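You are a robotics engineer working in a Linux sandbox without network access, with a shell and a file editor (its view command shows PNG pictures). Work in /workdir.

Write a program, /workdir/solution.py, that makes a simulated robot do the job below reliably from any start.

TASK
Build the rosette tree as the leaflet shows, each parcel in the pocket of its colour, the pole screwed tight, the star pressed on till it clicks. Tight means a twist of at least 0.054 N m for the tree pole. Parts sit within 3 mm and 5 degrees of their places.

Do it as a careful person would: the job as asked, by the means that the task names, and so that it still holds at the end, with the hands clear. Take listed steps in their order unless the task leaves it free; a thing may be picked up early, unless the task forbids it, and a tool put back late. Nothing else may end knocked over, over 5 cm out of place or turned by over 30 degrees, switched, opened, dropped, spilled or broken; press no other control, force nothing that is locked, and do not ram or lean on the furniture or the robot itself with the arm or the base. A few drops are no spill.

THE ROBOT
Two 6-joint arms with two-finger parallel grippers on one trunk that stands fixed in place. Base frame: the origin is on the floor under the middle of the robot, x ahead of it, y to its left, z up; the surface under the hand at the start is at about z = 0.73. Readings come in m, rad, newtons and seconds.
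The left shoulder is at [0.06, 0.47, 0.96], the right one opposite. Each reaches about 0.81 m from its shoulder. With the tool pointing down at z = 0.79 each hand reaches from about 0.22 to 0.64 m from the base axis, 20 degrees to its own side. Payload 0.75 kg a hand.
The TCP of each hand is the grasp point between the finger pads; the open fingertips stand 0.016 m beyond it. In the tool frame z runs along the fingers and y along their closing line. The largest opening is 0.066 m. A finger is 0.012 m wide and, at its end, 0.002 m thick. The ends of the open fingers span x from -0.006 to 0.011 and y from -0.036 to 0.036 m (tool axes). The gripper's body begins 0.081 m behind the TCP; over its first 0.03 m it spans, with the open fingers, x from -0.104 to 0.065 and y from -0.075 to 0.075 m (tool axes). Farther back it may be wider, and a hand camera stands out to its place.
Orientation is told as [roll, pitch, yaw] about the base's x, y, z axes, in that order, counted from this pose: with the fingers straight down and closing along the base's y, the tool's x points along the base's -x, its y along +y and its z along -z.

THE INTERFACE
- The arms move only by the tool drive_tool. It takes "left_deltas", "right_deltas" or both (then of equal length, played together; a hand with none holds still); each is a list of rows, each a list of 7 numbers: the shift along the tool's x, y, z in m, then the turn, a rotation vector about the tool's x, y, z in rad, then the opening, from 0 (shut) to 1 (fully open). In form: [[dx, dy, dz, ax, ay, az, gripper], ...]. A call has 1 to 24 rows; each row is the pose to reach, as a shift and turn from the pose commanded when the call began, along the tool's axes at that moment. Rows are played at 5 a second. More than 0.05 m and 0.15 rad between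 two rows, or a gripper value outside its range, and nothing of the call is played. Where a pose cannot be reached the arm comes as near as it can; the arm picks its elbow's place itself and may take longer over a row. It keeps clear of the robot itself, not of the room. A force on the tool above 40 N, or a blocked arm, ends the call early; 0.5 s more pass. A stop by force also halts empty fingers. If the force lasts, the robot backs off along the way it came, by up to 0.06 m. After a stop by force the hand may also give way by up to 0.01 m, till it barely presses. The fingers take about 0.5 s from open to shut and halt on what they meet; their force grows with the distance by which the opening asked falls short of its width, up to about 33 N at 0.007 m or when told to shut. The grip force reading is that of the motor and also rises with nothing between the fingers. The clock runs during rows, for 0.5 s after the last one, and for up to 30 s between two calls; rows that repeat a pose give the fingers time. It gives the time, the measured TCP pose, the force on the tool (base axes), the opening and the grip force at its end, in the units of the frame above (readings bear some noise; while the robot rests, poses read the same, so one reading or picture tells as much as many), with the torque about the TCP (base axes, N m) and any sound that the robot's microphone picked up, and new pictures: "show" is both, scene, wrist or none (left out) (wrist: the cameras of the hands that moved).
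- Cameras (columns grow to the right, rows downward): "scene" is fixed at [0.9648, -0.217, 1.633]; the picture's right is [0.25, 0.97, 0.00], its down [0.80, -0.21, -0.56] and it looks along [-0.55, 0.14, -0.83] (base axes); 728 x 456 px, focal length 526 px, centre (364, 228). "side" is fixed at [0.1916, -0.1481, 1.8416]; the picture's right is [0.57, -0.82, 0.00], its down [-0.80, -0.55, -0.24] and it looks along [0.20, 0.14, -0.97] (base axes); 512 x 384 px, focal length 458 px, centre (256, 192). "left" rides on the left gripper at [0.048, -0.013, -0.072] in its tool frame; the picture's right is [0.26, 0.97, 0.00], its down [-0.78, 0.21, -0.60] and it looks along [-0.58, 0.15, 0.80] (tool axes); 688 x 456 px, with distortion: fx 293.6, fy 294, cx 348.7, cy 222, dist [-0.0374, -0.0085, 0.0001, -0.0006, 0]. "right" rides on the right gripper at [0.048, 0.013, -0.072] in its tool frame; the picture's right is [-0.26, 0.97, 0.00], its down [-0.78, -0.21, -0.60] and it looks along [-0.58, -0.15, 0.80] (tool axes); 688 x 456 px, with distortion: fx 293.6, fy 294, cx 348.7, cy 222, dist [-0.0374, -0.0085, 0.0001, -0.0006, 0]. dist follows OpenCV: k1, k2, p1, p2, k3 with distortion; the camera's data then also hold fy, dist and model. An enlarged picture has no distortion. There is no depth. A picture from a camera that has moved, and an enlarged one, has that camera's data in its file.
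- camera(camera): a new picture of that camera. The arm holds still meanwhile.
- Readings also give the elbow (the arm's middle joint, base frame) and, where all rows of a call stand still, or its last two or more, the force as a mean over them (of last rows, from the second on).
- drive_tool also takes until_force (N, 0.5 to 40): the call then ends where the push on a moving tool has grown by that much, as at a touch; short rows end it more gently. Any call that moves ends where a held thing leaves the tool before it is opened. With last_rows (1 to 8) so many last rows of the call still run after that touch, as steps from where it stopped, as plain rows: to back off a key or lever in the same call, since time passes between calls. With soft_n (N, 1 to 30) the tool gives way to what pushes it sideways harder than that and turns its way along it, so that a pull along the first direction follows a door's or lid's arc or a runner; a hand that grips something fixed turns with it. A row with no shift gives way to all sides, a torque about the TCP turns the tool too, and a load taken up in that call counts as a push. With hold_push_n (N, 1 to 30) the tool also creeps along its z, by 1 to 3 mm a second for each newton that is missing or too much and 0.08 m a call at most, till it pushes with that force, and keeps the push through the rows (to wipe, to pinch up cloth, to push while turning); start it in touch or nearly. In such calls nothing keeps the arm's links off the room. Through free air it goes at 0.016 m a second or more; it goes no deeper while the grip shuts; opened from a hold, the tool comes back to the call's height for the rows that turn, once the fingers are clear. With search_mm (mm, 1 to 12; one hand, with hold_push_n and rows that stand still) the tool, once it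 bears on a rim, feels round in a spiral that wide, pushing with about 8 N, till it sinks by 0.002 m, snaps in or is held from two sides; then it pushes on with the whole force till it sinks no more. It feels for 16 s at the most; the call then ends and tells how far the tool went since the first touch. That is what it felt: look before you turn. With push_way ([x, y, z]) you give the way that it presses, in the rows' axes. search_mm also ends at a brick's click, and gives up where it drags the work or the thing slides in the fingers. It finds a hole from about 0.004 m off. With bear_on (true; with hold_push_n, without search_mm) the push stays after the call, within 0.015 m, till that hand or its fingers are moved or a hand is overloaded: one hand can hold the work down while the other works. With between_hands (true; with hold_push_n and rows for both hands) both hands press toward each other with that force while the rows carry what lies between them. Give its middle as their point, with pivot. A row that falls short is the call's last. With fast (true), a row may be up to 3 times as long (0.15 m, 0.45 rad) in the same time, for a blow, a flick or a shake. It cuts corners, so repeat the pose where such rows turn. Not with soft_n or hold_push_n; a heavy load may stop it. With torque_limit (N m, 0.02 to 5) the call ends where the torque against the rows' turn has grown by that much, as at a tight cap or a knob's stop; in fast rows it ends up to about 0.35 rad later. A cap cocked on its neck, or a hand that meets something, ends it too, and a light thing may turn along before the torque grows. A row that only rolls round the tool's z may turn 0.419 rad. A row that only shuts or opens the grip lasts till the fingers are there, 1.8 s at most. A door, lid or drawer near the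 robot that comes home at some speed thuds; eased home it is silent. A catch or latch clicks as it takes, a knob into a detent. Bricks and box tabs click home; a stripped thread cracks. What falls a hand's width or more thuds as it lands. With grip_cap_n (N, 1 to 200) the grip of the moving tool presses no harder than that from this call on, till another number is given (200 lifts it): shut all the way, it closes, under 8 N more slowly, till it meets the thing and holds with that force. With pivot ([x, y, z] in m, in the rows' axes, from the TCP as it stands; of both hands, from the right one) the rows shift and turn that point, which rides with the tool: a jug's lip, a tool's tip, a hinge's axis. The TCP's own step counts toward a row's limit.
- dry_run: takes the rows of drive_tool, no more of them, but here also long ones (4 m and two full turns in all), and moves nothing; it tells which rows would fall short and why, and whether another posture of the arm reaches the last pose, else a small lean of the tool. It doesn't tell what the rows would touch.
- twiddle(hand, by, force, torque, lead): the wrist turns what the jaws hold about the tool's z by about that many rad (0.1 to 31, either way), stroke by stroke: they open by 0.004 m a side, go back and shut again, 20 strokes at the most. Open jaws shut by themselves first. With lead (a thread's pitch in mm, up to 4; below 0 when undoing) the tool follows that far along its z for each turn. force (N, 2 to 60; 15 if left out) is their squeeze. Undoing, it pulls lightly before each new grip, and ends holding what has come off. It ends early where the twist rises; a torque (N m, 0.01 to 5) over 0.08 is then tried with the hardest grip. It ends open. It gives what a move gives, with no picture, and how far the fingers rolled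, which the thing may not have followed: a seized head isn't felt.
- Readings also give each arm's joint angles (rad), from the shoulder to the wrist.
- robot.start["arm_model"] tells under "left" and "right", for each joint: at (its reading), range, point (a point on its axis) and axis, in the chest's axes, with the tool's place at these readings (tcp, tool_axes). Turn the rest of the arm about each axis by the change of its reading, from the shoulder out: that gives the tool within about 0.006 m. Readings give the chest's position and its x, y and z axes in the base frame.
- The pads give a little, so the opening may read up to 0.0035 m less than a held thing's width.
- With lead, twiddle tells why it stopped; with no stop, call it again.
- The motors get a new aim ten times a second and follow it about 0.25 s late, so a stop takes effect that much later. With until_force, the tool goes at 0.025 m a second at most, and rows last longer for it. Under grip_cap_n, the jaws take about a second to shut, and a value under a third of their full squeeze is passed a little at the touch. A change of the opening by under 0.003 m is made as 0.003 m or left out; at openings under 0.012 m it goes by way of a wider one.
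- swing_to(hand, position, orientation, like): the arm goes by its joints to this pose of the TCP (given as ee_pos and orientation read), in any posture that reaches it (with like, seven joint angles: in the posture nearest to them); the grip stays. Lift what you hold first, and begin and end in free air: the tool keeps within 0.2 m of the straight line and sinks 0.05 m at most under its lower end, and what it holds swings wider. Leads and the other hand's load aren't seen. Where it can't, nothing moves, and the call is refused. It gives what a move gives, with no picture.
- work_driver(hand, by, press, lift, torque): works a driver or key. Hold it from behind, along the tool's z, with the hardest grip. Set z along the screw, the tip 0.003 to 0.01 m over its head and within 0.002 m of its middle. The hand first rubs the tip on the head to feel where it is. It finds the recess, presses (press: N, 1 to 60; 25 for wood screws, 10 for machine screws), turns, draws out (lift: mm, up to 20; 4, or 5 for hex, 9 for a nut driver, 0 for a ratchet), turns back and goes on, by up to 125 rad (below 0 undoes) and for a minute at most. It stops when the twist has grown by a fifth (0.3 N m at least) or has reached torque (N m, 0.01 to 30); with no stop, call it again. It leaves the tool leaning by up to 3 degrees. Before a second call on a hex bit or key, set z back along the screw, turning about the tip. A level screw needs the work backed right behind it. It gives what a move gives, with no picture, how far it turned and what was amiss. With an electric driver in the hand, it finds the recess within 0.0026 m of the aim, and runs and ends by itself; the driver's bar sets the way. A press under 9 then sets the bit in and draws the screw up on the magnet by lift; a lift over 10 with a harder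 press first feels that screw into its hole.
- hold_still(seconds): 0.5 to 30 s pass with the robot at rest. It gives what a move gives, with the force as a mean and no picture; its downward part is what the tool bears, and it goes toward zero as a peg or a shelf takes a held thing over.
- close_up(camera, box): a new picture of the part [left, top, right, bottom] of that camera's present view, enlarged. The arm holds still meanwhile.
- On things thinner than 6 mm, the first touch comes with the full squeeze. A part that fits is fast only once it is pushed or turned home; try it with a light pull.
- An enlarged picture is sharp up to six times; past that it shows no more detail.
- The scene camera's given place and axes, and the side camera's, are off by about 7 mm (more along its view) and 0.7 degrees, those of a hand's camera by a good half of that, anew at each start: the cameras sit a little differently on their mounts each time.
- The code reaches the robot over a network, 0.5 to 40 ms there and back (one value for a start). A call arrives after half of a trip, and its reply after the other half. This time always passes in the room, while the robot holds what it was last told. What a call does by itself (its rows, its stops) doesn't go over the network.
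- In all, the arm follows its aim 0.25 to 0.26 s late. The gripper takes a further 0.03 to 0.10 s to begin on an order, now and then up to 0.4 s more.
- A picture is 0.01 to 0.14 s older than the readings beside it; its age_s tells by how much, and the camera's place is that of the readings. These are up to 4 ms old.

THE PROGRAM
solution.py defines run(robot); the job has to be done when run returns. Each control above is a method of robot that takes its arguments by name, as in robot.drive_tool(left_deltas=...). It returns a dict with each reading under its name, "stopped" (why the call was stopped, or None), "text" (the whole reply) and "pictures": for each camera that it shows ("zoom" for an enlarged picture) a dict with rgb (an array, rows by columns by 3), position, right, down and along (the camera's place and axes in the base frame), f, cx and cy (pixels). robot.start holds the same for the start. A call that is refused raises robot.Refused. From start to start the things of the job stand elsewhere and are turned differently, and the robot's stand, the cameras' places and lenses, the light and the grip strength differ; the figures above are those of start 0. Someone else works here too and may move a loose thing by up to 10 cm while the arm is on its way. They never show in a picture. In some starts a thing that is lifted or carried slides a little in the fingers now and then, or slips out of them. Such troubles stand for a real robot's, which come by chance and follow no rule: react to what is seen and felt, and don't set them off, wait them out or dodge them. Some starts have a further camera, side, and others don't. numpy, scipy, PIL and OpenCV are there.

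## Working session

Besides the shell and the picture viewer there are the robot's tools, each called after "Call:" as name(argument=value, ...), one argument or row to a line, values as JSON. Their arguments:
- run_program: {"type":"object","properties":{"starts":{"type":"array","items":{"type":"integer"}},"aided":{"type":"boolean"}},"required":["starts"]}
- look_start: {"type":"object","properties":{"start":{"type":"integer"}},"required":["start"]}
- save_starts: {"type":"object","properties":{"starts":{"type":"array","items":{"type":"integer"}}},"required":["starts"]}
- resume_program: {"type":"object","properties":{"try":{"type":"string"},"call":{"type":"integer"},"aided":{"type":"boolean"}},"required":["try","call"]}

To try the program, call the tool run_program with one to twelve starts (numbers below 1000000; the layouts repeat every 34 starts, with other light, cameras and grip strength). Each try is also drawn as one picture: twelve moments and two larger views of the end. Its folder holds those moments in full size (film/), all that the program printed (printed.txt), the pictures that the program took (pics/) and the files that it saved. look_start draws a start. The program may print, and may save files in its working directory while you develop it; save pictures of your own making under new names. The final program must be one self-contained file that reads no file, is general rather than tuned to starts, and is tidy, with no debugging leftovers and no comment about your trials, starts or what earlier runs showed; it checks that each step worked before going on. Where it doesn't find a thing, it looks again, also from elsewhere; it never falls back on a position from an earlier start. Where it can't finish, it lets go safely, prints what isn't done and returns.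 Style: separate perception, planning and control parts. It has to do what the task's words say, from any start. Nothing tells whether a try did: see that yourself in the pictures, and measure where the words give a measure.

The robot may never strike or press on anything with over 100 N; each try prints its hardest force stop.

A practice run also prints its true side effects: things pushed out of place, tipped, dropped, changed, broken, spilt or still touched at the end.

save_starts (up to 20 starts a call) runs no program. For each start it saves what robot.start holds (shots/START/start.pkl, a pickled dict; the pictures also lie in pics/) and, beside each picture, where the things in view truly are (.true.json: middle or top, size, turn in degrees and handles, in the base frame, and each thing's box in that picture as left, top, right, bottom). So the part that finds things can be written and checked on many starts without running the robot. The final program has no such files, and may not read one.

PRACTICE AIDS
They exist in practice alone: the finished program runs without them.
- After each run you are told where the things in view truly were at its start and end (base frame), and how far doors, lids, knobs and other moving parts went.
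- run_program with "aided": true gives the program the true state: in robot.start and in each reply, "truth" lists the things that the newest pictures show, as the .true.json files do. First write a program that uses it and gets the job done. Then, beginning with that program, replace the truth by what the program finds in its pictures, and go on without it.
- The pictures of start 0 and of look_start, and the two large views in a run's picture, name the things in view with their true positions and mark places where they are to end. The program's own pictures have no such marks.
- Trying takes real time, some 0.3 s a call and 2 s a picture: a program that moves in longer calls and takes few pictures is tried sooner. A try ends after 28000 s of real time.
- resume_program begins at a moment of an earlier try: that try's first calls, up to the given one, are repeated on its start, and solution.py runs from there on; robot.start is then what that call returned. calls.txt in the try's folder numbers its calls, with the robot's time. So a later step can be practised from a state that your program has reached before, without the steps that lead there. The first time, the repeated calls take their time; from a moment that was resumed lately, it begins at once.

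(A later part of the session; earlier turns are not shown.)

```bash
cd /workdir && cat src/65_build.py
```

```text
# =============================================================================================
# Control: building the tree
# =============================================================================================

class Builder(Crew):
    """Puts the parts in their places.

    attempts:   how often the held part may still be brought to its seat before it is taken anew
    brought:    the part that was last brought to its seat and is not yet known to be there
    unfastened: the pole or the star that is set on but not yet fast, with its run
    rescues:    how many parts may still be shifted ahead of time
    reseatings: how often the star may still be taken off again to be set straight
    """

    SETBACKS, STEPS, ATTEMPTS = 16, 240, 5

    def __init__(self, robot):
        super().__init__(robot)
        self.attempts, self.brought, self.unfastened, self.rescues, self.reseatings = 0, None, None, 4, 2

    # ----- checks

    def check_base(self, view, screens):
        scene = self.scene
        fit = gauge(BASE, [view], scene.base, [0.002] * 3 + [0.004, 0.004, 0.02], 0.007, scene.others() + screens)
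        if fit.support < 0.35:
            raise Trouble("the base is not where it was seen")
        scene.move_base(fit.pose)

    def check_seated(self, part, views, seat):
        """Counts a part as placed if pictures show it in its seat."""
        part.pose, part.spread = seat, [0.002, 0.002, 0.002, 0.05, 0.05, 0.1]
        self.check_lying(part, views, 0.006)
        tilted = part.kind == "parcel" and angle_between(part.pose.R[:, 2], seat.R[:, 2]) > 0.08
        if tilted or abs(part.pose.p[2] - seat.p[2]) > (0.004 if part.kind == "parcel" else 0.0065):
            part.pose = part.pose if part.kind == "parcel" else None
            raise Trouble(f"the {part.name} does not sit in its place")
        part.pose, part.placed, self.brought = Pose(seat.R, self.scene.seat(part).p), True, None

    def inspect(self, part, pose):
        """Close pictures from two sides of where a part may be, by whichever arm can take them."""
        middle, screens = pose.apply(part.solid.middle), self.scene.others(part)
        for arm in self.arms.values():
            with contextlib.suppress(Trouble):
                self.park(arm.mate)
                arm.grip(FULL_OPENING)
                room, tools = self.planner.room(arm), poses_facing(arm, middle)
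                stops = vantages(arm, room, tools, None, [(part.solid, pose)], screens)
                return self.watch(arm, stops, middle, part.sight + 0.012)
        raise Trouble("no arm finds a place to look from")

    def post_watcher(self, run, tools, targets, screens=()):
        """The two postures, the lower one last, in which the free hand sees some targets and is clear of a run."""
        watcher = run.arm.mate
        watcher.grip(FULL_OPENING)
        room = self.planner.room(watcher, [shape for q in run.joints for shape in arm_blocks(run.arm, q)])
        screens = [*self.scene.others(self.scene.pole), *run.arm.hand, *screens]
        stops = vantages(watcher, room, tools, None, targets, screens)
        return sorted(stops, key=lambda q: -watcher.links.forward(q).p[2])

    def adopt(self, arm, seen):
        """Takes over the held part's tilt as the other hand saw it; gives the shift from that hand's world to this."""
        held = arm.pose @ arm.hold
        held = held.turned(seen.R @ held.R.T, arm.pose.apply(PADS))
        arm.hold = arm.pose.inverse() @ held
        return held.apply(arm.part.tip) - seen.apply(arm.part.tip)

    # ----- the parcels

    def seat_parcel(self, arm, run):
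        """Measures the parcel against its pocket and lowers it in."""
        scene, part = self.scene, arm.part
        pocket = scene.base.inverse() @ run.poses[3] @ arm.hold

        def tool(height):
            return scene.base @ pocket.shifted((POCKET_DEPTH + height) * UP) @ arm.hold.inverse()

        def check_upright():
            if angle_between((arm.pose @ arm.hold).R[:, 2], UP) > 0.1:
                raise Trouble(f"the {part.name} has tipped in the hand")

        self.travel(arm, run.joints[0])
        self.check_held(arm)
        check_upright()
        arm.line(tool(0.007), pace=0.6)
        self.check_base(self.check_held(arm, 0.045), [(part.solid, arm.pose @ arm.hold)])
        tip = arm.hold.apply(part.tip)
        arm.home_in(tool(0.002), tip)
        for height in (-0.0005, -0.003, -0.006):
            arm.edge_to(tool(height), tip, scene.base.p[2])
        self.check_held(arm)
        if (scene.base.inverse() @ arm.pose @ arm.hold).apply(part.tip)[2] > -0.0035:
            raise Trouble(f"the {part.name} does not go into its pocket")
        view = self.let_go(arm, run.opening, run.poses[-1].p - run.poses[-2].p)
        self.check_seated(part, [view], scene.base @ pocket)

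    # ----- the pole

    def watch_foot(self, run):
        """Has the free hand look at the pole's foot from two sides and stay there; gives the pictures."""
        base, watcher = self.scene.base, run.arm.mate
        stops = self.post_watcher(run, poses_facing(watcher, base.p + 0.01 * UP), [(POLE_HEEL, base)])
        return self.watch(watcher, stops, base.p + 0.02 * UP, 0.05)

    def check_hanging_pole(self, arm, run):
        """Has the free hand measure the held pole against the base."""
        scene, foot = self.scene, Pose(None, -POLE_LENGTH * UP)
        arm.relax()
        views = self.watch_foot(run)
        held = arm.pose @ arm.hold
        views = [anchored_on_base(view, scene, [(POLE, held)]) for view in views]
        screens = [*scene.others(), (BASE, scene.base)]
        fit = gauge_crosswise(POLE_FOOT, views, held @ foot, [0.004] * 3 + [0.05, 0.05, 0.001], 0.012, screens)
        if fit.support < 0.5:
            raise Trouble("the pole's foot is not in sight")
        shift = self.adopt(arm, fit.pose @ foot.inverse())
        arm.hold = arm.pose.inverse() @ (arm.pose @ arm.hold).shifted(-shift[2] * UP)
        scene.move_base(scene.base.shifted(shift * [1, 1, 0]))

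    def pole_gap(self, watcher):
        """How high the foot of the pole stands over the base."""
        scene = self.scene
        view = anchored_on_base(watcher.look(scene.base.p + 0.02 * UP, 0.05), scene)
        return gauge_gap(view, scene.base, scene.others(scene.pole) + view.screens)

    def seat_pole(self, arm, run):
        """Sets the pole's stud into the base while the other hand watches, and screws it tight."""
        scene, pole = self.scene, arm.part
        upright = scene.base.inverse() @ run.poses[1] @ arm.hold

        def tool(gap):
            return scene.base @ upright.shifted(gap * UP) @ arm.hold.inverse()

        self.travel(arm, run.joints[0])
        with contextlib.suppress(Askew):
            self.check_held(arm)
        arm.line(tool(STUD_LENGTH + 0.012), pace=0.6)
        self.check_hanging_pole(arm, run)
        tip = arm.hold.apply(pole.tip)
        arm.line(tool(STUD_LENGTH + 0.007), pace=0.6)
        arm.home_in(tool(STUD_LENGTH + 0.002), tip, tolerance=0.0005)
        for depth in (0.0005, 0.0025, 0.0045):
            arm.edge_to(tool(STUD_LENGTH - depth), tip, scene.base.p[2])
        with contextlib.suppress(Trouble):
            self.check_hanging_pole(arm, run)
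        x, y, z = (scene.base.inverse() @ arm.pose @ arm.hold).apply(pole.tip)
        if z > -0.0017 or math.hypot(x, y) > 0.004:
            raise Trouble("the pole's stud does not go into the base")
        run.poses[1] = tool(0)
        pole.pose, arm.part, self.unfastened = scene.seat(pole), None, (pole, run)
        self.screw(arm, run)

    def screw(self, arm, run):
        """Turns the pole stroke by stroke until it is down and has been turned well beyond that; then tightens it."""
        scene, pole = self.scene, self.scene.pole
        angle = (len(run.poses) - 2) * 2 * np.pi / pole.turns
        grasp, gap, turned_when_down = scene.base.inverse() @ run.poses[1], np.inf, 0.0

        def turn(goal, sink=0.0):
            """Takes the hand round the pole, to an angle from where the strokes begin."""
            start = arm.pose
            by = goal - rot_log(start.R @ (scene.base @ grasp).R.T)[2]
            shares = np.linspace(0, 1, int(abs(by) / 0.12) + 2)[1:]
            arm.through([start.turned(rot_z(by * share), scene.base.p).shifted(-UP * sink * share) for share in shares])

        for _ in range(int(50 / angle)):
            if arm.opening:
                arm.home_in(scene.base @ grasp, lead=0 * UP, tolerance=0.001)
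                arm.grip(0, rows=5, grip_cap_n=pole.squeeze if gap > 0.0015 else HARDEST_GRIP)
            if arm.width < pole.slimmest:
                pole.pose = self.unfastened = None
                raise Missing("the pole does not stand in the base")
            turn(-angle, 0.001)
            arm.relax()
            arm.grip(run.opening)
            gap = self.pole_gap(arm.mate)
            turned_when_down += angle * (gap < 0.0006)
            if gap < 0.0006 and turned_when_down > 9:
                arm.line(backed_off(arm.pose), pace=0.6)
                return self.tighten()
            turn(0)
        raise Trouble("the pole does not screw down")

    def reach_round_pole(self, run):
        """Brings a hand's open fingers round the standing pole; gives the pole's top as that hand sees it."""
        arm, top = run.arm, self.scene.pole.pose
        arm.grip(run.opening)
        self.travel(arm, run.joints[0])
        view = arm.look(run.poses[1].apply(PADS), 0.05)
        fit = gauge(POLE, [view], top, [0.004, 0.004, 0.0005] + [0.001] * 3, 0.012, arm.mate.hand)
        if fit.support < 0.5:
            raise Trouble("the pole is not where it was seen")
        tool = run.poses[1].shifted(fit.pose.p - top.p)
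        arm.line(tool, pace=0.6)
        arm.home_in(tool, lead=0 * UP, tolerance=0.001)
        return fit.pose.p

    def tighten(self):
        """Turns the pole until the pads of both hands slip, where both can reach it; that doubles one hand's twist."""
        pole, runs = self.scene.pole, self.planner.twin_stroke()
        if runs:
            for arm in self.arms.values():
                self.park(arm)
            centres = {run.arm: self.reach_round_pole(run) for run in runs}
            for arm in centres:
                arm.grip(0, rows=6, grip_cap_n=HARDEST_GRIP)
            arm.turn_with_mate(centres, -min(run.poses[1].gap(run.poses[-2])[1] for run in runs))
            twist = PAD_FRICTION * pole.radius * sum(arm.squeeze for arm in centres if arm.width > pole.slimmest)
            for run in runs:
                run.arm.grip(run.opening)
            for arm in centres:
                arm.line(backed_off(arm.pose), pace=0.6)
            if twist < SAFE_TWIST:
                raise Trouble("the hands have no firm hold of the pole")
        pole.placed, self.unfastened = True, None

    # ----- what goes onto the pole

    def gauge_from_aside(self, arm, views):
        """The pose of the held part in pictures of the other hand."""
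        part = arm.part
        pose, support = gauge_shown(part, views, arm.pose @ arm.hold, arm.hand, arm.width, self.scene.others(part))
        if support < 0.45:
            raise Askew(f"the {part.name} does not sit well in the hand")
        return pose

    def watch_entry(self, arm, run):
        """Has the free hand measure the held part against the pole's top and stay there.

        Gives the top's pose as the holding arm has to take it, and a means to see the part again from there.
        """
        scene, part, top, watcher = self.scene, arm.part, self.scene.pole.pose, arm.mate
        held, tall = arm.pose @ arm.hold, part.solid.quads[..., 2].max() - part.tip[2]
        middle, radius = top.p + tall / 2 * UP, max(0.04 + tall / 2, part.radius)
        shown, screens = (part.gripped(arm.width, 0), held), [*scene.others(scene.pole), (part.solid, held)]
        tools = poses_facing(watcher, held.apply(part.tip), (1.1, 1.22, 1.34))
        stops = self.post_watcher(run, tools, [(POLE_TOP, top), shown], [shown])
        stops.sort(key=lambda q: abs(unit(watcher.links.forward(q).p - top.p) @ arm.pose.R[:, 1]))
        views = self.watch(watcher, stops, middle + 0.012 * UP, radius)
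        changes = [bearings(view, POLE_TOP, top, 0.4, screens) for view in views]
        views = [view.moved(change) for view, change in zip(views, changes)]
        shift = self.adopt(arm, self.gauge_from_aside(arm, views))
        return top.shifted(shift), lambda: watcher.look(middle - 0.018 * UP, radius).moved(changes[-1].shifted(shift))

    def enter(self, arm, axes, top, look):
        """Works the held part, with some axes, onto the pole's top; each step is checked in a picture from `look`."""
        part, depth, most = arm.part, -0.002, np.array([0.0015, 0.0015, 0.004])

        def tool(depth):
            return Pose(axes, top.apply(-depth * UP - part.tip)) @ arm.hold.inverse()

        arm.line(tool(-0.009), pace=0.6)
        arm.home_in(tool(depth), arm.hold.apply(part.tip))
        for _ in range(16):
            for stride in part.strides:
                arm.edge_to(tool(depth + stride), arm.hold.apply(part.tip), top.p[2])
            arm.relax()
            view, held, pads = look(), arm.pose @ arm.hold, arm.pose.apply(PADS)
            seen, across = self.gauge_from_aside(arm, [view]), sight_axes(view, top.p)[1:]
            slip = across.T @ across @ ((seen @ held.inverse()).apply(pads) - pads)
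            arm.hold = arm.pose.inverse() @ held.shifted(np.clip(slip, -most, most))
            x, y, z = top.inverse().apply((arm.pose @ arm.hold).apply(part.tip))
            depth, off, tilt = max(-z, -0.002), math.hypot(x, y), angle_between(seen.R[:, 2], top.R[:, 2])
            if tilt > 0.35 or off > 0.005:
                break
            if depth > part.entered and tilt < 0.16:
                return
            if off > 0.0008:
                arm.edge_to(tool(depth), arm.hold.apply(part.tip), top.p[2])
        raise Trouble(f"the {part.name} does not go onto the pole")

    def thread(self, arm, run):
        """Sets the held part on the pole's top while the other hand watches, and guides it down to its seat."""
        scene, part, axes = self.scene, arm.part, (run.poses[3] @ arm.hold).R
        arm.sounds.clear()
        hover = Pose(axes, scene.pole.pose.apply(0.028 * UP - part.tip))
        self.travel(arm, arm.links.inverse(hover @ arm.hold.inverse(), run.joints[0]))
        with contextlib.suppress(Askew):
            self.check_held(arm)
        top, look = self.watch_entry(arm, run)
        if angle_between((arm.pose @ arm.hold).R[:, 2], top.R[:, 2]) > 0.16:
            raise Trouble(f"the {part.name} has tipped in the hand")
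        self.enter(arm, axes, top, look)
        seat = Pose(axes, scene.seat(part).p + top.p - scene.pole.pose.p)
        arm.line(seat.shifted(0.0025 * UP) @ arm.hold.inverse(), pace=0.5)
        view = self.let_go(arm, run.opening, run.poses[-1].p - run.poses[-2].p)
        if part.kind != "star":
            return self.check_seated(part, [view], seat)
        part.pose, part.spread = seat.shifted(0.004 * UP), [0.002, 0.002, 0.004, 0.05, 0.05, 0.1]
        self.park(arm.mate)
        self.press_star(part, run)

    def check_star(self, arm, star):
        """Measures the star on the pole. One that sits askew counts as a loose part that is to be taken again."""
        self.check_lying(star, [arm.look(star.pose.p + 0.02 * UP, star.sight)], 0.008)
        turns = [rot_log(star.pose.R @ seat.R.T) for seat in star.alike(self.scene.seat(star))]
        if self.reseatings and np.abs(turns * np.array([0.6, 0.6, 1])).max(1).min() > 0.065:
            self.reseatings -= 1
            raise Trouble("the star sits askew on the pole")

    def press_star(self, star, run):
        """Bears on the star's shoulders, harder and harder, until it clicks."""
        def clicked():
            return any("snap" in sound or "click" in sound for sound in arm.sounds)

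        arm, start, self.unfastened = run.arm, run.arm.pose, None
        if not clicked():
            self.check_star(arm, star)
        self.unfastened = star, run
        pads = [0.0105 * np.sign(-start.R[2, 0]), 0.001, 0.004]
        tool = Pose(start.R, star.pose.apply(0.0365 * UP) - start.R @ pads)
        arm.line(start.shifted(0.04 * UP), pace=0.6)
        arm.grip(0.022)
        arm.line(tool.shifted(0.02 * UP), pace=0.6)
        arm.home_in(tool.shifted(0.002 * UP), lead=0.006 * UP)
        arm.nudge(tool.shifted(-0.001 * UP), floor=np.inf)
        rest = arm.motor
        for force in range(2, 42, 2):
            if clicked() or arm.force[2] > 34:
                break
            arm.press(rest, force)
        arm.relax()
        arm.line(arm.pose.shifted(0.025 * UP), pace=0.6)
        arm.line(backed_off(arm.pose), pace=0.6)
        if not clicked():
            raise Trouble("the star has not clicked")
        star.placed, self.unfastened, self.brought = True, None, None

    # ----- the job

    def run_errand(self, errand):
        self.attempts = 0
        self.take(errand.part, errand.take)
        if errand.spot:
            return self.put_down(self.holder, errand.spot)
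        self.attempts = self.ATTEMPTS * (2 if errand.part.kind == "pole" else 1)

    def deliver(self, arm):
        """Brings the held part to its seat."""
        part, self.attempts = arm.part, self.attempts - 1
        self.park(arm.mate)
        run = self.planner.put(arm, part, self.taken.grasp.firm, arm.hold)
        if not run:
            self.attempts = 0
            raise Trouble(f"the {part.name} cannot be brought on as it is held")
        self.brought = part
        {"parcel": self.seat_parcel, "pole": self.seat_pole}.get(part.kind, self.thread)(arm, run)

    def fasten(self, part, run):
        """Goes back to the pole or the star that is not fast yet."""
        arm = run.arm
        self.park(arm.mate)
        arm.grip(run.opening)
        tool = backed_off(run.poses[1]) if part.kind == "pole" else run.poses[-1]
        self.travel(arm, arm.links.inverse(tool, run.joints[1]))
        if part.kind == "star":
            return self.press_star(part, run)
        self.watch_foot(run)
        arm.line(run.poses[1], pace=0.6)
        self.screw(arm, run)

    def seek_on_tree(self, part):
        """Looks whether a part that was brought has got to its seat after all, or has stuck on the pole's top."""
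        scene = self.scene
        if part.kind not in ("pole", "star"):
            with contextlib.suppress(Trouble):
                seat = scene.seat(part)
                self.check_seated(part, self.inspect(part, seat), seat)
        if scene.pole.placed and not part.pose:
            with contextlib.suppress(Trouble):
                pose, spread = scene.cocked_poses(part)[0]
                views = self.inspect(part, pose)
                part.pose, part.spread = pose, spread
                self.check_lying(part, views, 0.006)

    def recover(self):
        """Gets the hands clear, and free unless they may try again; then seeks what is not known to be somewhere."""
        scene = self.scene
        for arm in self.arms.values():
            self.get_clear(arm)
        if self.holder and self.attempts:
            return
        if self.holder:
            self.brought = None
            self.put_down(self.holder)
        if self.brought and not self.brought.pose:
            self.seek_on_tree(self.brought)
        if not all(part.pose for part in scene.parts):
            self.survey([part for part in scene.loose() if not self.unfastened or part is not self.unfastened[0]])
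            self.rescues = max(self.rescues, 1)

    def step(self):
        """Does the next thing that has to be done."""
        scene = self.scene
        if not scene.base:
            self.first_survey()
            if not all(part.pose for part in scene.parts):
                raise Missing("not all parts have been found")
        elif self.unfastened:
            self.fasten(*self.unfastened)
        elif self.holder:
            self.deliver(self.holder)
        elif self.rescues:
            errand = self.planner.rescue()
            self.rescues = self.rescues - 1 if errand else 0
            if errand:
                self.run_errand(errand)
        elif errand := self.planner.next_errand():
            self.run_errand(errand)
        else:
            for part in scene.due():
                part.pose = None
            raise Missing(f"there is no way to bring the {part.name}")

    def build(self):
        """Works until all is placed or one part has met too many setbacks; gives the last trouble, if any is left."""
        trouble, setbacks = None, collections.Counter()
        for _ in range(self.STEPS):
            left = len(self.scene.loose())
            if not left or setbacks[left] > self.SETBACKS:
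                break
            for arm in self.arms.values() if not setbacks[left] else ():
                arm.visits, arm.tries = [], []
            try:
                if trouble and self.scene.base:
                    self.recover()
                else:
                    self.step()
                trouble = None
            except (Trouble, ValueError, IndexError, cv2.error) as new:
                print(f"Setback: {new}.")
                trouble = new
                setbacks[left] += 4 if isinstance(new, Blocked) else 1
        return trouble

    def finish(self):
        """Lays down what is still held and takes both hands away."""
        for arm in self.arms.values() if self.scene.base else ():
            with contextlib.suppress(Trouble):
                self.get_clear(arm)
                if arm.part:
                    self.put_down(arm)
            with contextlib.suppress(Trouble):
                self.park(arm)


def run(robot):
    builder = Builder(robot)
    trouble = builder.build()
    builder.finish()
    left = [part.name for part in builder.scene.loose()]
    print(f"Not done ({trouble}); not in place: {', '.join(left)}" if left else "The tree is built.")
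```

```bash
cd /workdir && cat src/60_crew.py src/52_sights.py && cat tmp/mock.py && cat tmp/pl.py tmp/pl2.py tmp/d3.py
```

```text
# =============================================================================================
# Control: getting about, looking, taking and letting go
# =============================================================================================

class Crew:
    """Both arms in the scene. `taken` is the run by which the last part was picked up."""

    def __init__(self, robot):
        self.arms = {side: Arm(robot, side) for side in ("left", "right")}
        self.arms["left"].mate, self.arms["right"].mate = self.arms["right"], self.arms["left"]
        self.scene = Scene()
        self.planner = Planner(self.scene, list(self.arms.values()))
        self.casts, self.surveys, self.taken = {}, 0, None

    @property
    def holder(self):
        return next((arm for arm in self.arms.values() if arm.part), None)

    def travel(self, arm, goal):
        """Swings to some joint angles by a free route; a load is kept well over the table."""
        if goal is None:
            raise Trouble(f"a pose is out of the {arm.side} arm's reach")
        brink = self.scene.mat[0, 0] + 0.08 if arm.part else -np.inf
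        for stop in route(Figure(arm, arm.width, loaded=True), self.planner.room(arm), arm.q, goal, brink):
            start = arm.q
            count = int(np.abs((stop - start) * [1, 1, 1, 0.5, 0.5, 0.3]).max()) + 1
            for k in range(1, count + 1):
                arm.swing(start + (stop - start) * k / count)

    def park(self, arm):
        parked = posture(arm, *PARKED)
        if np.abs(arm.q - parked).max() > 0.1:
            self.travel(arm, parked)

    def watch(self, arm, stops, point, radius):
        """Close pictures of a place from each of some postures."""
        views = []
        for q in stops:
            self.travel(arm, q)
            views.append(arm.look(point, radius))
            arm.visits.append(arm.pose.p)
        return views

    # ----- surveys

    def first_survey(self):
        """Looks the table over, calibrates the arms from the pictures and finds everything."""
        scene, views = self.scene, []
        self.surveys += 1
        for arm in self.arms.values():
            arm.swing(posture(arm, *PARKED))
        for arm in self.arms.values():
            for q in survey_postures(arm, self.surveys - 1):
                arm.swing(q)
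                views.append(arm.look())
            arm.swing(posture(arm, *PARKED))
        scene.leaflet = find_leaflet(calibrate(self.arms, views))
        self.casts = {side: colour_cast([view for view in views if view.side == side]) for side in self.arms}
        finder = Finder(scene, views, self.casts, self.surveys - 1)
        scene.mat, scene.base = finder.find_mat(), finder.find_base()
        finder.find_parts(scene.parts)
        scene.posts += finder.find_posts()

    def survey(self, parts):
        """Looks the table over again for some parts."""
        views = []
        self.surveys += 1
        for arm in self.arms.values():
            self.park(arm)
        for arm in self.arms.values():
            arm.grip(FULL_OPENING)
            for q in survey_postures(arm, self.surveys - 1):
                if self.planner.room(arm).clearance(Figure(arm, arm.width).at(q)) > 0.02:
                    self.travel(arm, q)
                    views.append(arm.look())
            self.park(arm)
        Finder(self.scene, views, self.casts, self.surveys - 1).find_parts(parts)

    # ----- taking and letting go

    def check_lying(self, part, views, reach):
        """Brings a lying part's pose up to date from close pictures."""
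        screens = [*self.scene.others(part), (BASE, self.scene.base)]
        fit = gauge_lying(part, views, self.scene.rival_poses(part), reach, screens)
        overturned = part.kind == "rosette" and self.planner.afloat(part, fit.pose) < -0.005
        if overturned or fit.support < part.sure or tinted_share(part, fit, self.casts) < part.tinted:
            self.scene.refuted.append(part.centre[:2])
            part.pose = None
            raise Missing(f"the {part.name} does not lie as it was seen")
        part.pose, part.spread = min(part.alike(fit.pose), key=lambda pose: pose.gap(part.pose)[1]), fit.spread

    def check_held(self, arm, radius=0.02):
        """Brings the held part's pose in the hand up to date; gives the picture."""
        part = arm.part
        view = arm.look(arm.pose.apply(PADS), max(radius, part.sight))
        fit = gauge_held(part, view, arm.pose @ arm.hold, self.scene.others(part))
        if fit.support < 0.9 * part.sure:
            raise Askew(f"the {part.name} does not sit well in the hand")
        arm.hold = arm.pose.inverse() @ fit.pose
        return view

    def take(self, part, run):
        """Picks a part up, looking at it closely on the way."""
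        arm, grasp, way_in = run.arm, run.grasp.pose, run.poses[0].p - run.poses[-1].p
        part.pose = planned = run.poses[-1] @ grasp.inverse()

        def confirm(views, reach, slack):
            self.check_lying(part, views, reach)
            shift, turn = planned.gap(part.pose)
            if shift > slack or turn > 0.25:
                raise Trouble(f"the {part.name} has shifted")

        arm.tries.append(run.grasp)
        self.park(arm.mate)
        arm.grip(run.opening)
        tools = poses_around(run.poses[0], (0, 20, 40), (-35, 0, 35), (-20, 0, 20))
        targets, seen_at = [(part.solid, planned)], run.poses[-1].apply(PADS)
        room, screens = self.planner.room(arm), self.scene.others(part)
        stops = vantages(arm, room, tools, run.joints[0], targets, screens, run.poses[-1])
        views = self.watch(arm, stops, seen_at, part.sight + 0.015)
        confirm(views, 0.01, 0.008)
        self.travel(arm, arm.links.inverse((part.pose @ grasp).shifted(way_in), arm.q))
        arm.line((part.pose @ grasp).shifted(way_in / 5), pace=0.6)
        arm.nudge((part.pose @ grasp).shifted(way_in / 10))
        confirm(views + [arm.look(seen_at, part.sight + 0.004)], 0.004, 0.012)
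        arm.home_in(part.pose @ grasp, lead=way_in / 20, tolerance=0.001)
        arm.relax()
        miss = arm.pose.inverse() @ part.pose @ grasp
        if np.linalg.norm(miss.p) > 0.007:
            raise Blocked(f"the fingers do not get round the {part.name}")
        self.taken = run._replace(poses=[(part.pose @ grasp).shifted(way_in), part.pose @ grasp])
        arm.grip(run.grasp.width + 0.006, rows=2)
        arm.grip(0, rows=7, grip_cap_n=part.squeeze)
        arm.part, arm.hold, part.pose = part, Pose(miss.R, miss.p * [1, 0, 1]) @ run.grasp.firm.pose.inverse(), None
        arm.check_load()
        arm.line(arm.pose.shifted(UP * HOVER), pace=0.6)

    def let_go(self, arm, opening, way_out):
        """Opens the fingers and draws them off; gives a close picture of the part left behind."""
        part, seen_at = arm.part, arm.pose.apply(PADS)
        arm.relax()
        part.pose, arm.part = arm.pose @ arm.hold, None
        arm.grip(opening, rows=4)
        arm.line(arm.pose.shifted(way_out), pace=0.6)
        return arm.look(seen_at, part.sight + 0.01)

    def put_down(self, arm, spot=None):
        """Lays the held part on a spot, on free mat, or else where it came from, however it has slid in the hand."""
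        part = arm.part
        spots = [spot] if spot else itertools.islice(self.planner.spots(part), 40 * (part.kind != "pole"))
        run = cheapest(self.planner.take(arm, part, self.taken.grasp.firm, spot) for spot in spots) or self.taken
        tool = run.poses[-1]
        lying, points = tool @ run.grasp.firm.pose.inverse(), part.solid.quads.reshape(-1, 3)
        self.travel(arm, arm.links.inverse(tool.shifted(HOVER * UP), run.joints[-1]))
        with contextlib.suppress(Askew):
            self.check_held(arm)
        held = tool @ arm.hold
        drop = lying.apply(points)[:, 2].min() - held.apply(points)[:, 2].min()
        tool = tool.shifted(np.r_[(lying.apply(part.tip) - held.apply(part.tip))[:2], drop])
        arm.line(tool.shifted(0.01 * UP), pace=0.6)
        arm.home_in(tool.shifted(0.001 * UP), tolerance=0.0015)
        view = self.let_go(arm, run.opening, run.poses[0].p - run.poses[-1].p)
        part.pose, part.spread = lying, [0.006, 0.006, 0.003, part.wobble, part.wobble, 0.3]
        self.check_lying(part, [view], 0.01)

    def get_clear(self, arm):
        """Draws a hand back from whatever it is close to. What is well on the pole is let go."""
        part, pole = arm.part, self.scene.pole
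        if part and pole.placed:
            x, y, z = pole.pose.inverse().apply((arm.pose @ arm.hold).apply(part.tip))
            if z < -0.018 and math.hypot(x, y) < 0.01:
                arm.part = None
        if self.planner.room(arm).clearance(Figure(arm, arm.width, loaded=True).at(arm.q)) < 0.01:
            if arm.opening == 0 and not arm.part:
                arm.grip(min(arm.width + WIDE_GAP, FULL_OPENING))
            with contextlib.suppress(Trouble):
                arm.line(arm.pose.shifted(0.03 * UP) if arm.part else backed_off(arm.pose), pace=0.5)
# =============================================================================================
# Planning: where to look from
# =============================================================================================

SURVEY = [(0.30, 0.42, 1.02, 0.0, -0.25), (0.42, 0.54, 0.98, -0.2, 0.0), (0.54, 0.42, 1.06, 0.1, 0.0),
          (0.42, 0.42, 0.98, 0.5, 0.0), (0.42, 0.30, 0.92, 1.1, 0.3), (0.35, 0.25, 0.87, 0.6, 0.2),
          (0.23, 0.30, 0.98, 0.0, -0.3), (0.33, 0.22, 0.98, 0.2, -0.2), (0.28, 0.00, 0.93, 0.9, 0.1),
          (0.36, 0.05, 0.95, 0.1, 0.15), (0.40, 0.12, 0.90, 0.9, 0.6), (0.40, 0.20, 1.02, 0.2, 0.8),
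          (0.50, 0.20, 1.07, 0.3, 0.1), (0.50, 0.10, 1.07, 0.7, 0.4), (0.58, 0.32, 1.07, 0.4, 0.15)]
PARKED = (0.25, 0.5, 1.1, 0.0, 0.3)


def posture(arm, x, outward, z, inward, lean):
    """An arm's joints for a pose that is given for either side alike."""
    side = np.sign(arm.links.shoulder[1])
    return arm.links.inverse(Pose(tool_axes(-side * inward, lean), [x, side * outward, z]))


def survey_postures(arm, count):
    """The postures of an arm's survey; they are different ones each time."""
    change = np.array([0.025, 0.04, 0.02, 0.25, 0.1]) * np.sin(count * np.array([2.0, 1.3, 0.5, 4.4, 3.6]))
    postures = [posture(arm, *(stop + change)) for stop in SURVEY]
    return [q for q in postures if q is not None and arm.links.within_limits(q)]


def poses_around(tool, backs, sides, ups):
    """A tool's pose, shifted by millimetres away from where its camera looks, sideways and up."""
    side = tool.R[:, 1]
    axes = np.array([np.cross(UP, side), side, UP]) / 1000
    return [tool.shifted(np.array(shift) @ axes) for shift in itertools.product(backs, sides, ups)]


def poses_facing(arm, point, leans=(0.45, 0.75, 1.0)):
    """Tool poses that point at a place from some way off, on an arm's side of it."""
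    headings = math.atan2(*(point - arm.links.shoulder)[1::-1]) + np.linspace(-1.25, 1.25, 11)
    return [backed_off(Pose(tool_axes(heading, lean), point), distance)
            for heading, lean, distance in itertools.product(headings, leans, (0.07, 0.12, 0.18, 0.25, 0.32))]


def insight(arm, tool, targets, screens):
    """What a picture taken at a tool pose would tell about the targets' place, as an information matrix."""
    camera, screens = arm.camera_at(tool), [*screens, (fingers(arm.width), tool)]
    outlines = [pose.apply(solid.outline(pose.inverse().apply(camera.pose.p), 0.003)[0]) for solid, pose in targets]
    shown = np.prod([in_sight(camera, points, screens, 15).sum() / max(len(points), 10) for points in outlines])
    if not shown:
        return np.zeros((3, 3))
    ray = np.concatenate(outlines).mean(0) - camera.pose.p
    return shown ** (3 / len(targets)) * (np.eye(3) - np.outer(unit(ray), unit(ray))) / (np.linalg.norm(ray) + 0.2) ** 2


def vantages(arm, room, tools, near, targets, screens, last=None):
    """The joints for the two tool poses that together show some targets, each a solid with its pose, best.

    With a `last` pose from which it will be seen in any case, only one more is chosen, which is `near` if none is free.
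    Places that have been tried again and again are shunned.
    """
    figure, options = Figure(arm, arm.width), []
    for tool in tools:
        q = arm.links.inverse(tool, near)
        if q is not None and arm.links.within_limits(q) and (cost := posture_cost(arm.links, q[None])) < 6:
            told = insight(arm, tool, targets, screens)
            if np.trace(told) > 0.8 and room.clearance(figure.at(q)) > 0.01:
                visits = sum(math.exp(-(np.linalg.norm(tool.p - place) / 0.08) ** 2) for place in arm.visits)
                options.append((told / (1 + cost + 3 * max(0, visits - 1.2)), [q]))
    if last:
        pairs = itertools.product(options, [(insight(arm, last, targets, screens), [])])
    else:
        pairs = itertools.combinations(options, 2)
    best = max(pairs, key=lambda pair: np.linalg.eigvalsh(pair[0][0] + pair[1][0])[0], default=None)
    if not best and not last:
        raise Trouble(f"the {arm.side} arm finds no place to look from")
    return best[0][1] + best[1][1] if best else [near]
exec(open('tmp/d3.py').read())
cv2.setNumThreads(1)
# logic and planner dry run with a perfect robot
class MF:
    def __init__(s,pose,spread=None): s.pose=pose; s.support=0.9; s.spread=[.004]*6
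def _move(a,q): a.motor=np.array(q); a.aim_joints=a.motor; a.aim=a.links.forward(a.motor); N[0]+=1
def _play(a,c,**o):
    _move(a,c[-1]); a.width=a.opening if a.opening else 0.02
    a.squeeze=33
    a.sounds.append('snap')
Arm.play=_play; Arm.lag=lambda a,q,w:np.zeros(6)
def _aim(a,q): _move(a,q); return True
Arm.aim_at=_aim; Arm.interrupted=lambda a:False
def _look(a,*k): N[0]+=1; v=types.SimpleNamespace(screens=[],pose=a.camera_at(a.pose).pose,tool=a.pose); v.moved=lambda c:v; return v
Arm.look=_look
anchored_on_base=lambda v,*a:v; bearings=lambda *a:Pose()
gauge=lambda s,v,p,*a:MF(p); gauge_held=gauge_crosswise=gauge; gauge_shown=lambda part,v,p,*a:(p,0.9); gauge_gap=lambda *a:0.0
tinted_share=lambda *a:1; gauge_lying=lambda part,*a:MF(part.pose)
Builder.seek_on_tree=lambda s,p:None
Builder.survey=lambda s,parts:(_ for _ in ()).throw(KeyboardInterrupt())
_re=Builder.run_errand
def re_(b,e):
    out.append('%s%s:%s%.0f%s'%(e.part.name[:3],e.part.kind[:1],e.take.arm.side[0].upper(),e.cost,'*' if e.spot else '')); _re(b,e)
checkpoint=lambda *a:None; log=lambda *a:None
Builder.run_errand=re_
def _t(s,*a):
    Exception.__init__(s,*a)
    out.append('T<%s>'%a[0])
Trouble.__init__=_t
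_ts=Planner.twin_stroke
def ts(p):
    t0=time.process_time(); r=_ts(p); print('   twin',p.scene.base.p[:2],[(x.arm.side,'%.1f l%.2f n%d'%(x.cost,x.grasp.lean,len(x.poses)-2),round(np.degrees(math.atan2(x.poses[1].R[1,2],x.poses[1].R[0,2]))),'%.2f'%x.poses[1].p[2]) for x in r],'%.1fs'%(time.process_time()-t0)); return r
Planner.twin_stroke=ts
_pw=Builder.post_watcher
def pw(b,run,tools,targets,*k):
    S=_pw(b,run,tools,targets,*k); w=run.arm.mate; p=targets[0][1].p
    c=[w.camera_at(w.links.forward(q)).pose.p-p for q in S]
    (W if targets[0][0] is POLE_TOP else WF).append([round(np.degrees(angle_between(c[0]*[1,1,0],c[1]*[1,1,0])))]+[round(np.linalg.norm(x)*100) for x in c])
    return S
Builder.post_watcher=pw
def fresh(old):
    s=Scene()
    for k in 'mat leaflet base cup posts'.split(): setattr(s,k,getattr(old,k))
    left=list(old.parts)
    for p in s.parts:
        o=next(o for o in left if o.name.replace('wooden','wood')==p.name); left.remove(o); p.pose,p.spread=o.pose,o.spread
    return s
_route=route
def route(f,room,s,g,*m,**k):
    if k: out.append("Tm%.3f"%k['margin'])
    try: return _route(f,room,s,g,*m,**k)
    except Trouble:
        pickle.dump((b,f,room,s,g),open("tmp/route.pkl","wb")); out.append("T"+traceback.extract_stack()[-3].name+traceback.extract_stack()[-4].name); raise
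_tr=Builder.travel
def tr(b,arm,goal):
    q0=arm.q.copy(); path=[q0]; sw=Arm.swing
    def swing(a,q): path.append(np.array(q)); sw(a,q)
    Arm.swing=swing
    try: _tr(b,arm,goal)
    finally: Arm.swing=sw
    if arm.part:
        P=np.array([arm.links.forward(a+(c-a)*t).p for a,c in zip(path,path[1:]) for t in np.linspace(0,1,12)])
        LP.append((arm.part.name,P,b.scene.mat))
Builder.travel=tr
for st in map(int,sys.argv[1:]):
    LP=[]; N=[0]; out=[]; W=[]; t=time.process_time()
    b=Builder(FakeRobot(st)); b.scene=b.planner.scene=fresh(pickle.load(open(f'tmp/scene_{st}.pkl','rb'))); WF=[]
    for a in b.arms.values(): a.motor=posture(a,*PARKED); a.reply={'stopped':None,a.side+'_grasp_force':0}
    b.SETBACKS=4
    try: b.build(); b.finish()
    except KeyboardInterrupt: pass
    W=np.array(W or [[0,0,0]])
    print(st,'left',len(b.scene.loose()),'calls',N[0],'cpu %.0f'%(time.process_time()-t),'sep',W[:,0].min(),W[:,0].max(),'dist',W[:,1:].min(),W[:,1:].max(),'foot',WF[:1],' '.join(o for o in out if o[0]=='T' or o[-1]=='*' or float(o.split(':')[1][1:])>4),flush=True)
    x0=b.scene.mat[0][0]
    print('   mat',b.scene.mat.round(3).tolist(),'out:',[(n[:9],round(1e3*(P[0,0]-x0)),round(1e3*(P[:,0].min()-x0)),round(1e3*(P[-1,0]-x0)),'z%.2f'%P[P[:,0].argmin(),2]) for n,P,m in LP if P[:,0].min()<min(P[0,0],P[-1,0],x0+0.06)-0.005],'len %.1f'%sum(np.linalg.norm(np.diff(P,axis=0),axis=1).sum() for n,P,m in LP),'edge %.2f'%sum((np.linalg.norm(np.diff(P,axis=0),axis=1)*(P[1:,0]<x0+0.05)).sum() for n,P,m in LP),'top %.2f'%max(P[:,2].max() for n,P,m in LP))
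exec(open('tmp/d3.py').read())
def load(r,c=None):
    cs=sorted(int(f.split('_')[-1][:-4]) for f in glob.glob(rundir(r)+'/state_*.pkl')); return state(r,c or cs[-1])
def takes(b,part,n=8):
    T=[(t.cost,a.side,g.lean,g.exact,k,t.opening) for a in b.arms.values() for k,g in enumerate(part.grasps) if (t:=b.planner.take(a,part,g,part.pose))]
    return ['%.1f %s l%.2f %s #%d o%.0f'%(c,s[0],l,'E' if e else 'n',k,o*1e3) for c,s,l,e,k,o in sorted(T)[:n]]
if sys.argv[0].endswith('pl.py'):
  for r,c in [('063_start25',1395),('063_start26',None),('063_start23',None)]:
    b=load(r,c); st=b.scene.parts[-1]; print(r,'leaflet',mm(b.scene.leaflet.p),b.scene.leaflet.R[:,2].round(2),takes(b,st))
  for c in (94,222):
    b=load('063_start20',c); p=max((p for p in b.scene.parts[:4] if not p.placed),key=lambda p:p.centre[0]); print(20,c,mm(b.scene.leaflet.p),b.scene.leaflet.R[:,2].round(2),mm(p.centre),takes(b,p))
exec(open('tmp/pl.py').read())
b=load('063_start20',94); S=b.scene; p=max(S.parts[:4],key=lambda p:p.centre[0])
print('base',mm(S.base.p),'cup',mm(S.cup.p),[(q.name,mm(q.centre)) for q in S.parts if q.centre[0]>0.53 and abs(q.centre[1])<0.2])
def why(b,arm,part,g,gap=WIDE_GAP):
    S=b.scene; tools=[pose@g.pose for pose in part.alike(part.pose)]; out=[]
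    obs={'ground':S.ground(),'tree':S.tree(),'leaflet':S.things()[:1],'cup':[(S.cup,drum(15,-32,0))],**{'post':[(q,drum(4,-20,0))] for q in S.posts},**{q.name+str(i):q.blocks_at(q.pose) for i,q in enumerate(S.loose()) if q.pose}}
    for t in tools:
        for J in joint_runs(arm.links,[t.shifted(UP*HOVER*s) for s in (1,.35,0)]):
            pc=posture_cost(arm.links,J); F=Figure(arm,g.width+gap)
            cl={k:min(Room(v).clearance(F.at(q)) for q in J) for k,v in obs.items()}
            if pc<25: out.append('h%.0f pc%.1f '%(np.degrees(math.atan2(t.R[1,2],t.R[0,2])),pc)+' '.join('%s:%.0f'%(k,v*1e3) for k,v in cl.items() if v<0.004))
    return out
if sys.argv[0].endswith('pl2.py'):
  for arm in b.arms.values():
    for lean in (0.6,0.7,0.8,0.95,1.1,1.2):
        for pad,depth in ((10,2),):
          for skew in (-0.5,-0.3,0,0.3,0.5):
            o=why(b,arm,p,Grasp(0,26,lean,(4,pad),-depth,skew=skew))
            if o: print(arm.side,lean,skew,o)
exec(open('tmp/gv.py').read())
def state(r,c=None):
    fs=sorted(glob.glob(rundir(r)+'/state_*.pkl'),key=lambda f:int(f.split('_')[-1][:-4]))
    return pickle.load(open(fs[0] if c is None else rundir(r)+f'/state_{c}.pkl','rb'))[0]
def refind(r,c,verbose=()):
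    b=state(r); V=pickle.load(open(rundir(r)+f'/survey_{c}.pkl','rb'))
    for v in V: v.screens=[(fingers(v.width),v.tool)]
    S=Scene(); S.leaflet,S.mat,S.base=b.scene.leaflet,b.scene.mat,b.scene.base
    F=Finder(S,V,b.casts,0); F.tried=[]
    bf=globals()['best_fit']
    def spy(solid,views,guesses,*a,**k):
        f=bf(solid,views,guesses,*a,**k); part=sys._getframe(1).f_locals.get('part')
        if part: F.tried.append((part.name,f,guesses[0][0].p))
        return f
    globals()['best_fit']=spy
    try: F.find_parts(S.parts)
    finally: globals()['best_fit']=bf
    return S,F
def topimg(T):
    l=T.light; im=np.dstack([l+T.tint.imag-(T.tint.real+T.tint.imag)/3,l-(T.tint.real+T.tint.imag)/3,l+T.tint.real-(T.tint.real+T.tint.imag)/3])
    return np.clip(170*np.exp(0.7*im),0,255).astype(np.uint8)
if sys.argv[0].endswith('d3.py'):
    ims=[]
    for a in sys.argv[1:]:
        r,c=a.split('@'); S,F=refind(r,c)
        print(a,'missing',[p.name for p in S.parts if not p.pose]); print('  ',' '.join('%s%s:%.2f%s'%(n.split()[0][:3],n.split()[-1][:2],f.support,'' if f.support>0.5 else '@'+mm(f.pose.p)) for n,f,_ in F.tried))
        for p in S.parts:
            if not p.pose:
                L,least=F.likeness(p); print('  peaks',p.name,[(mm(xy),round(float(L[tuple(TopView.cell(xy))]),2)) for _,xy in F.peaks(L,0.05,4)],least)
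        ims.append(topimg(F.low)[50:560,100:1130])
    cv2.imwrite('tmp/a.png',np.vstack(ims))
```

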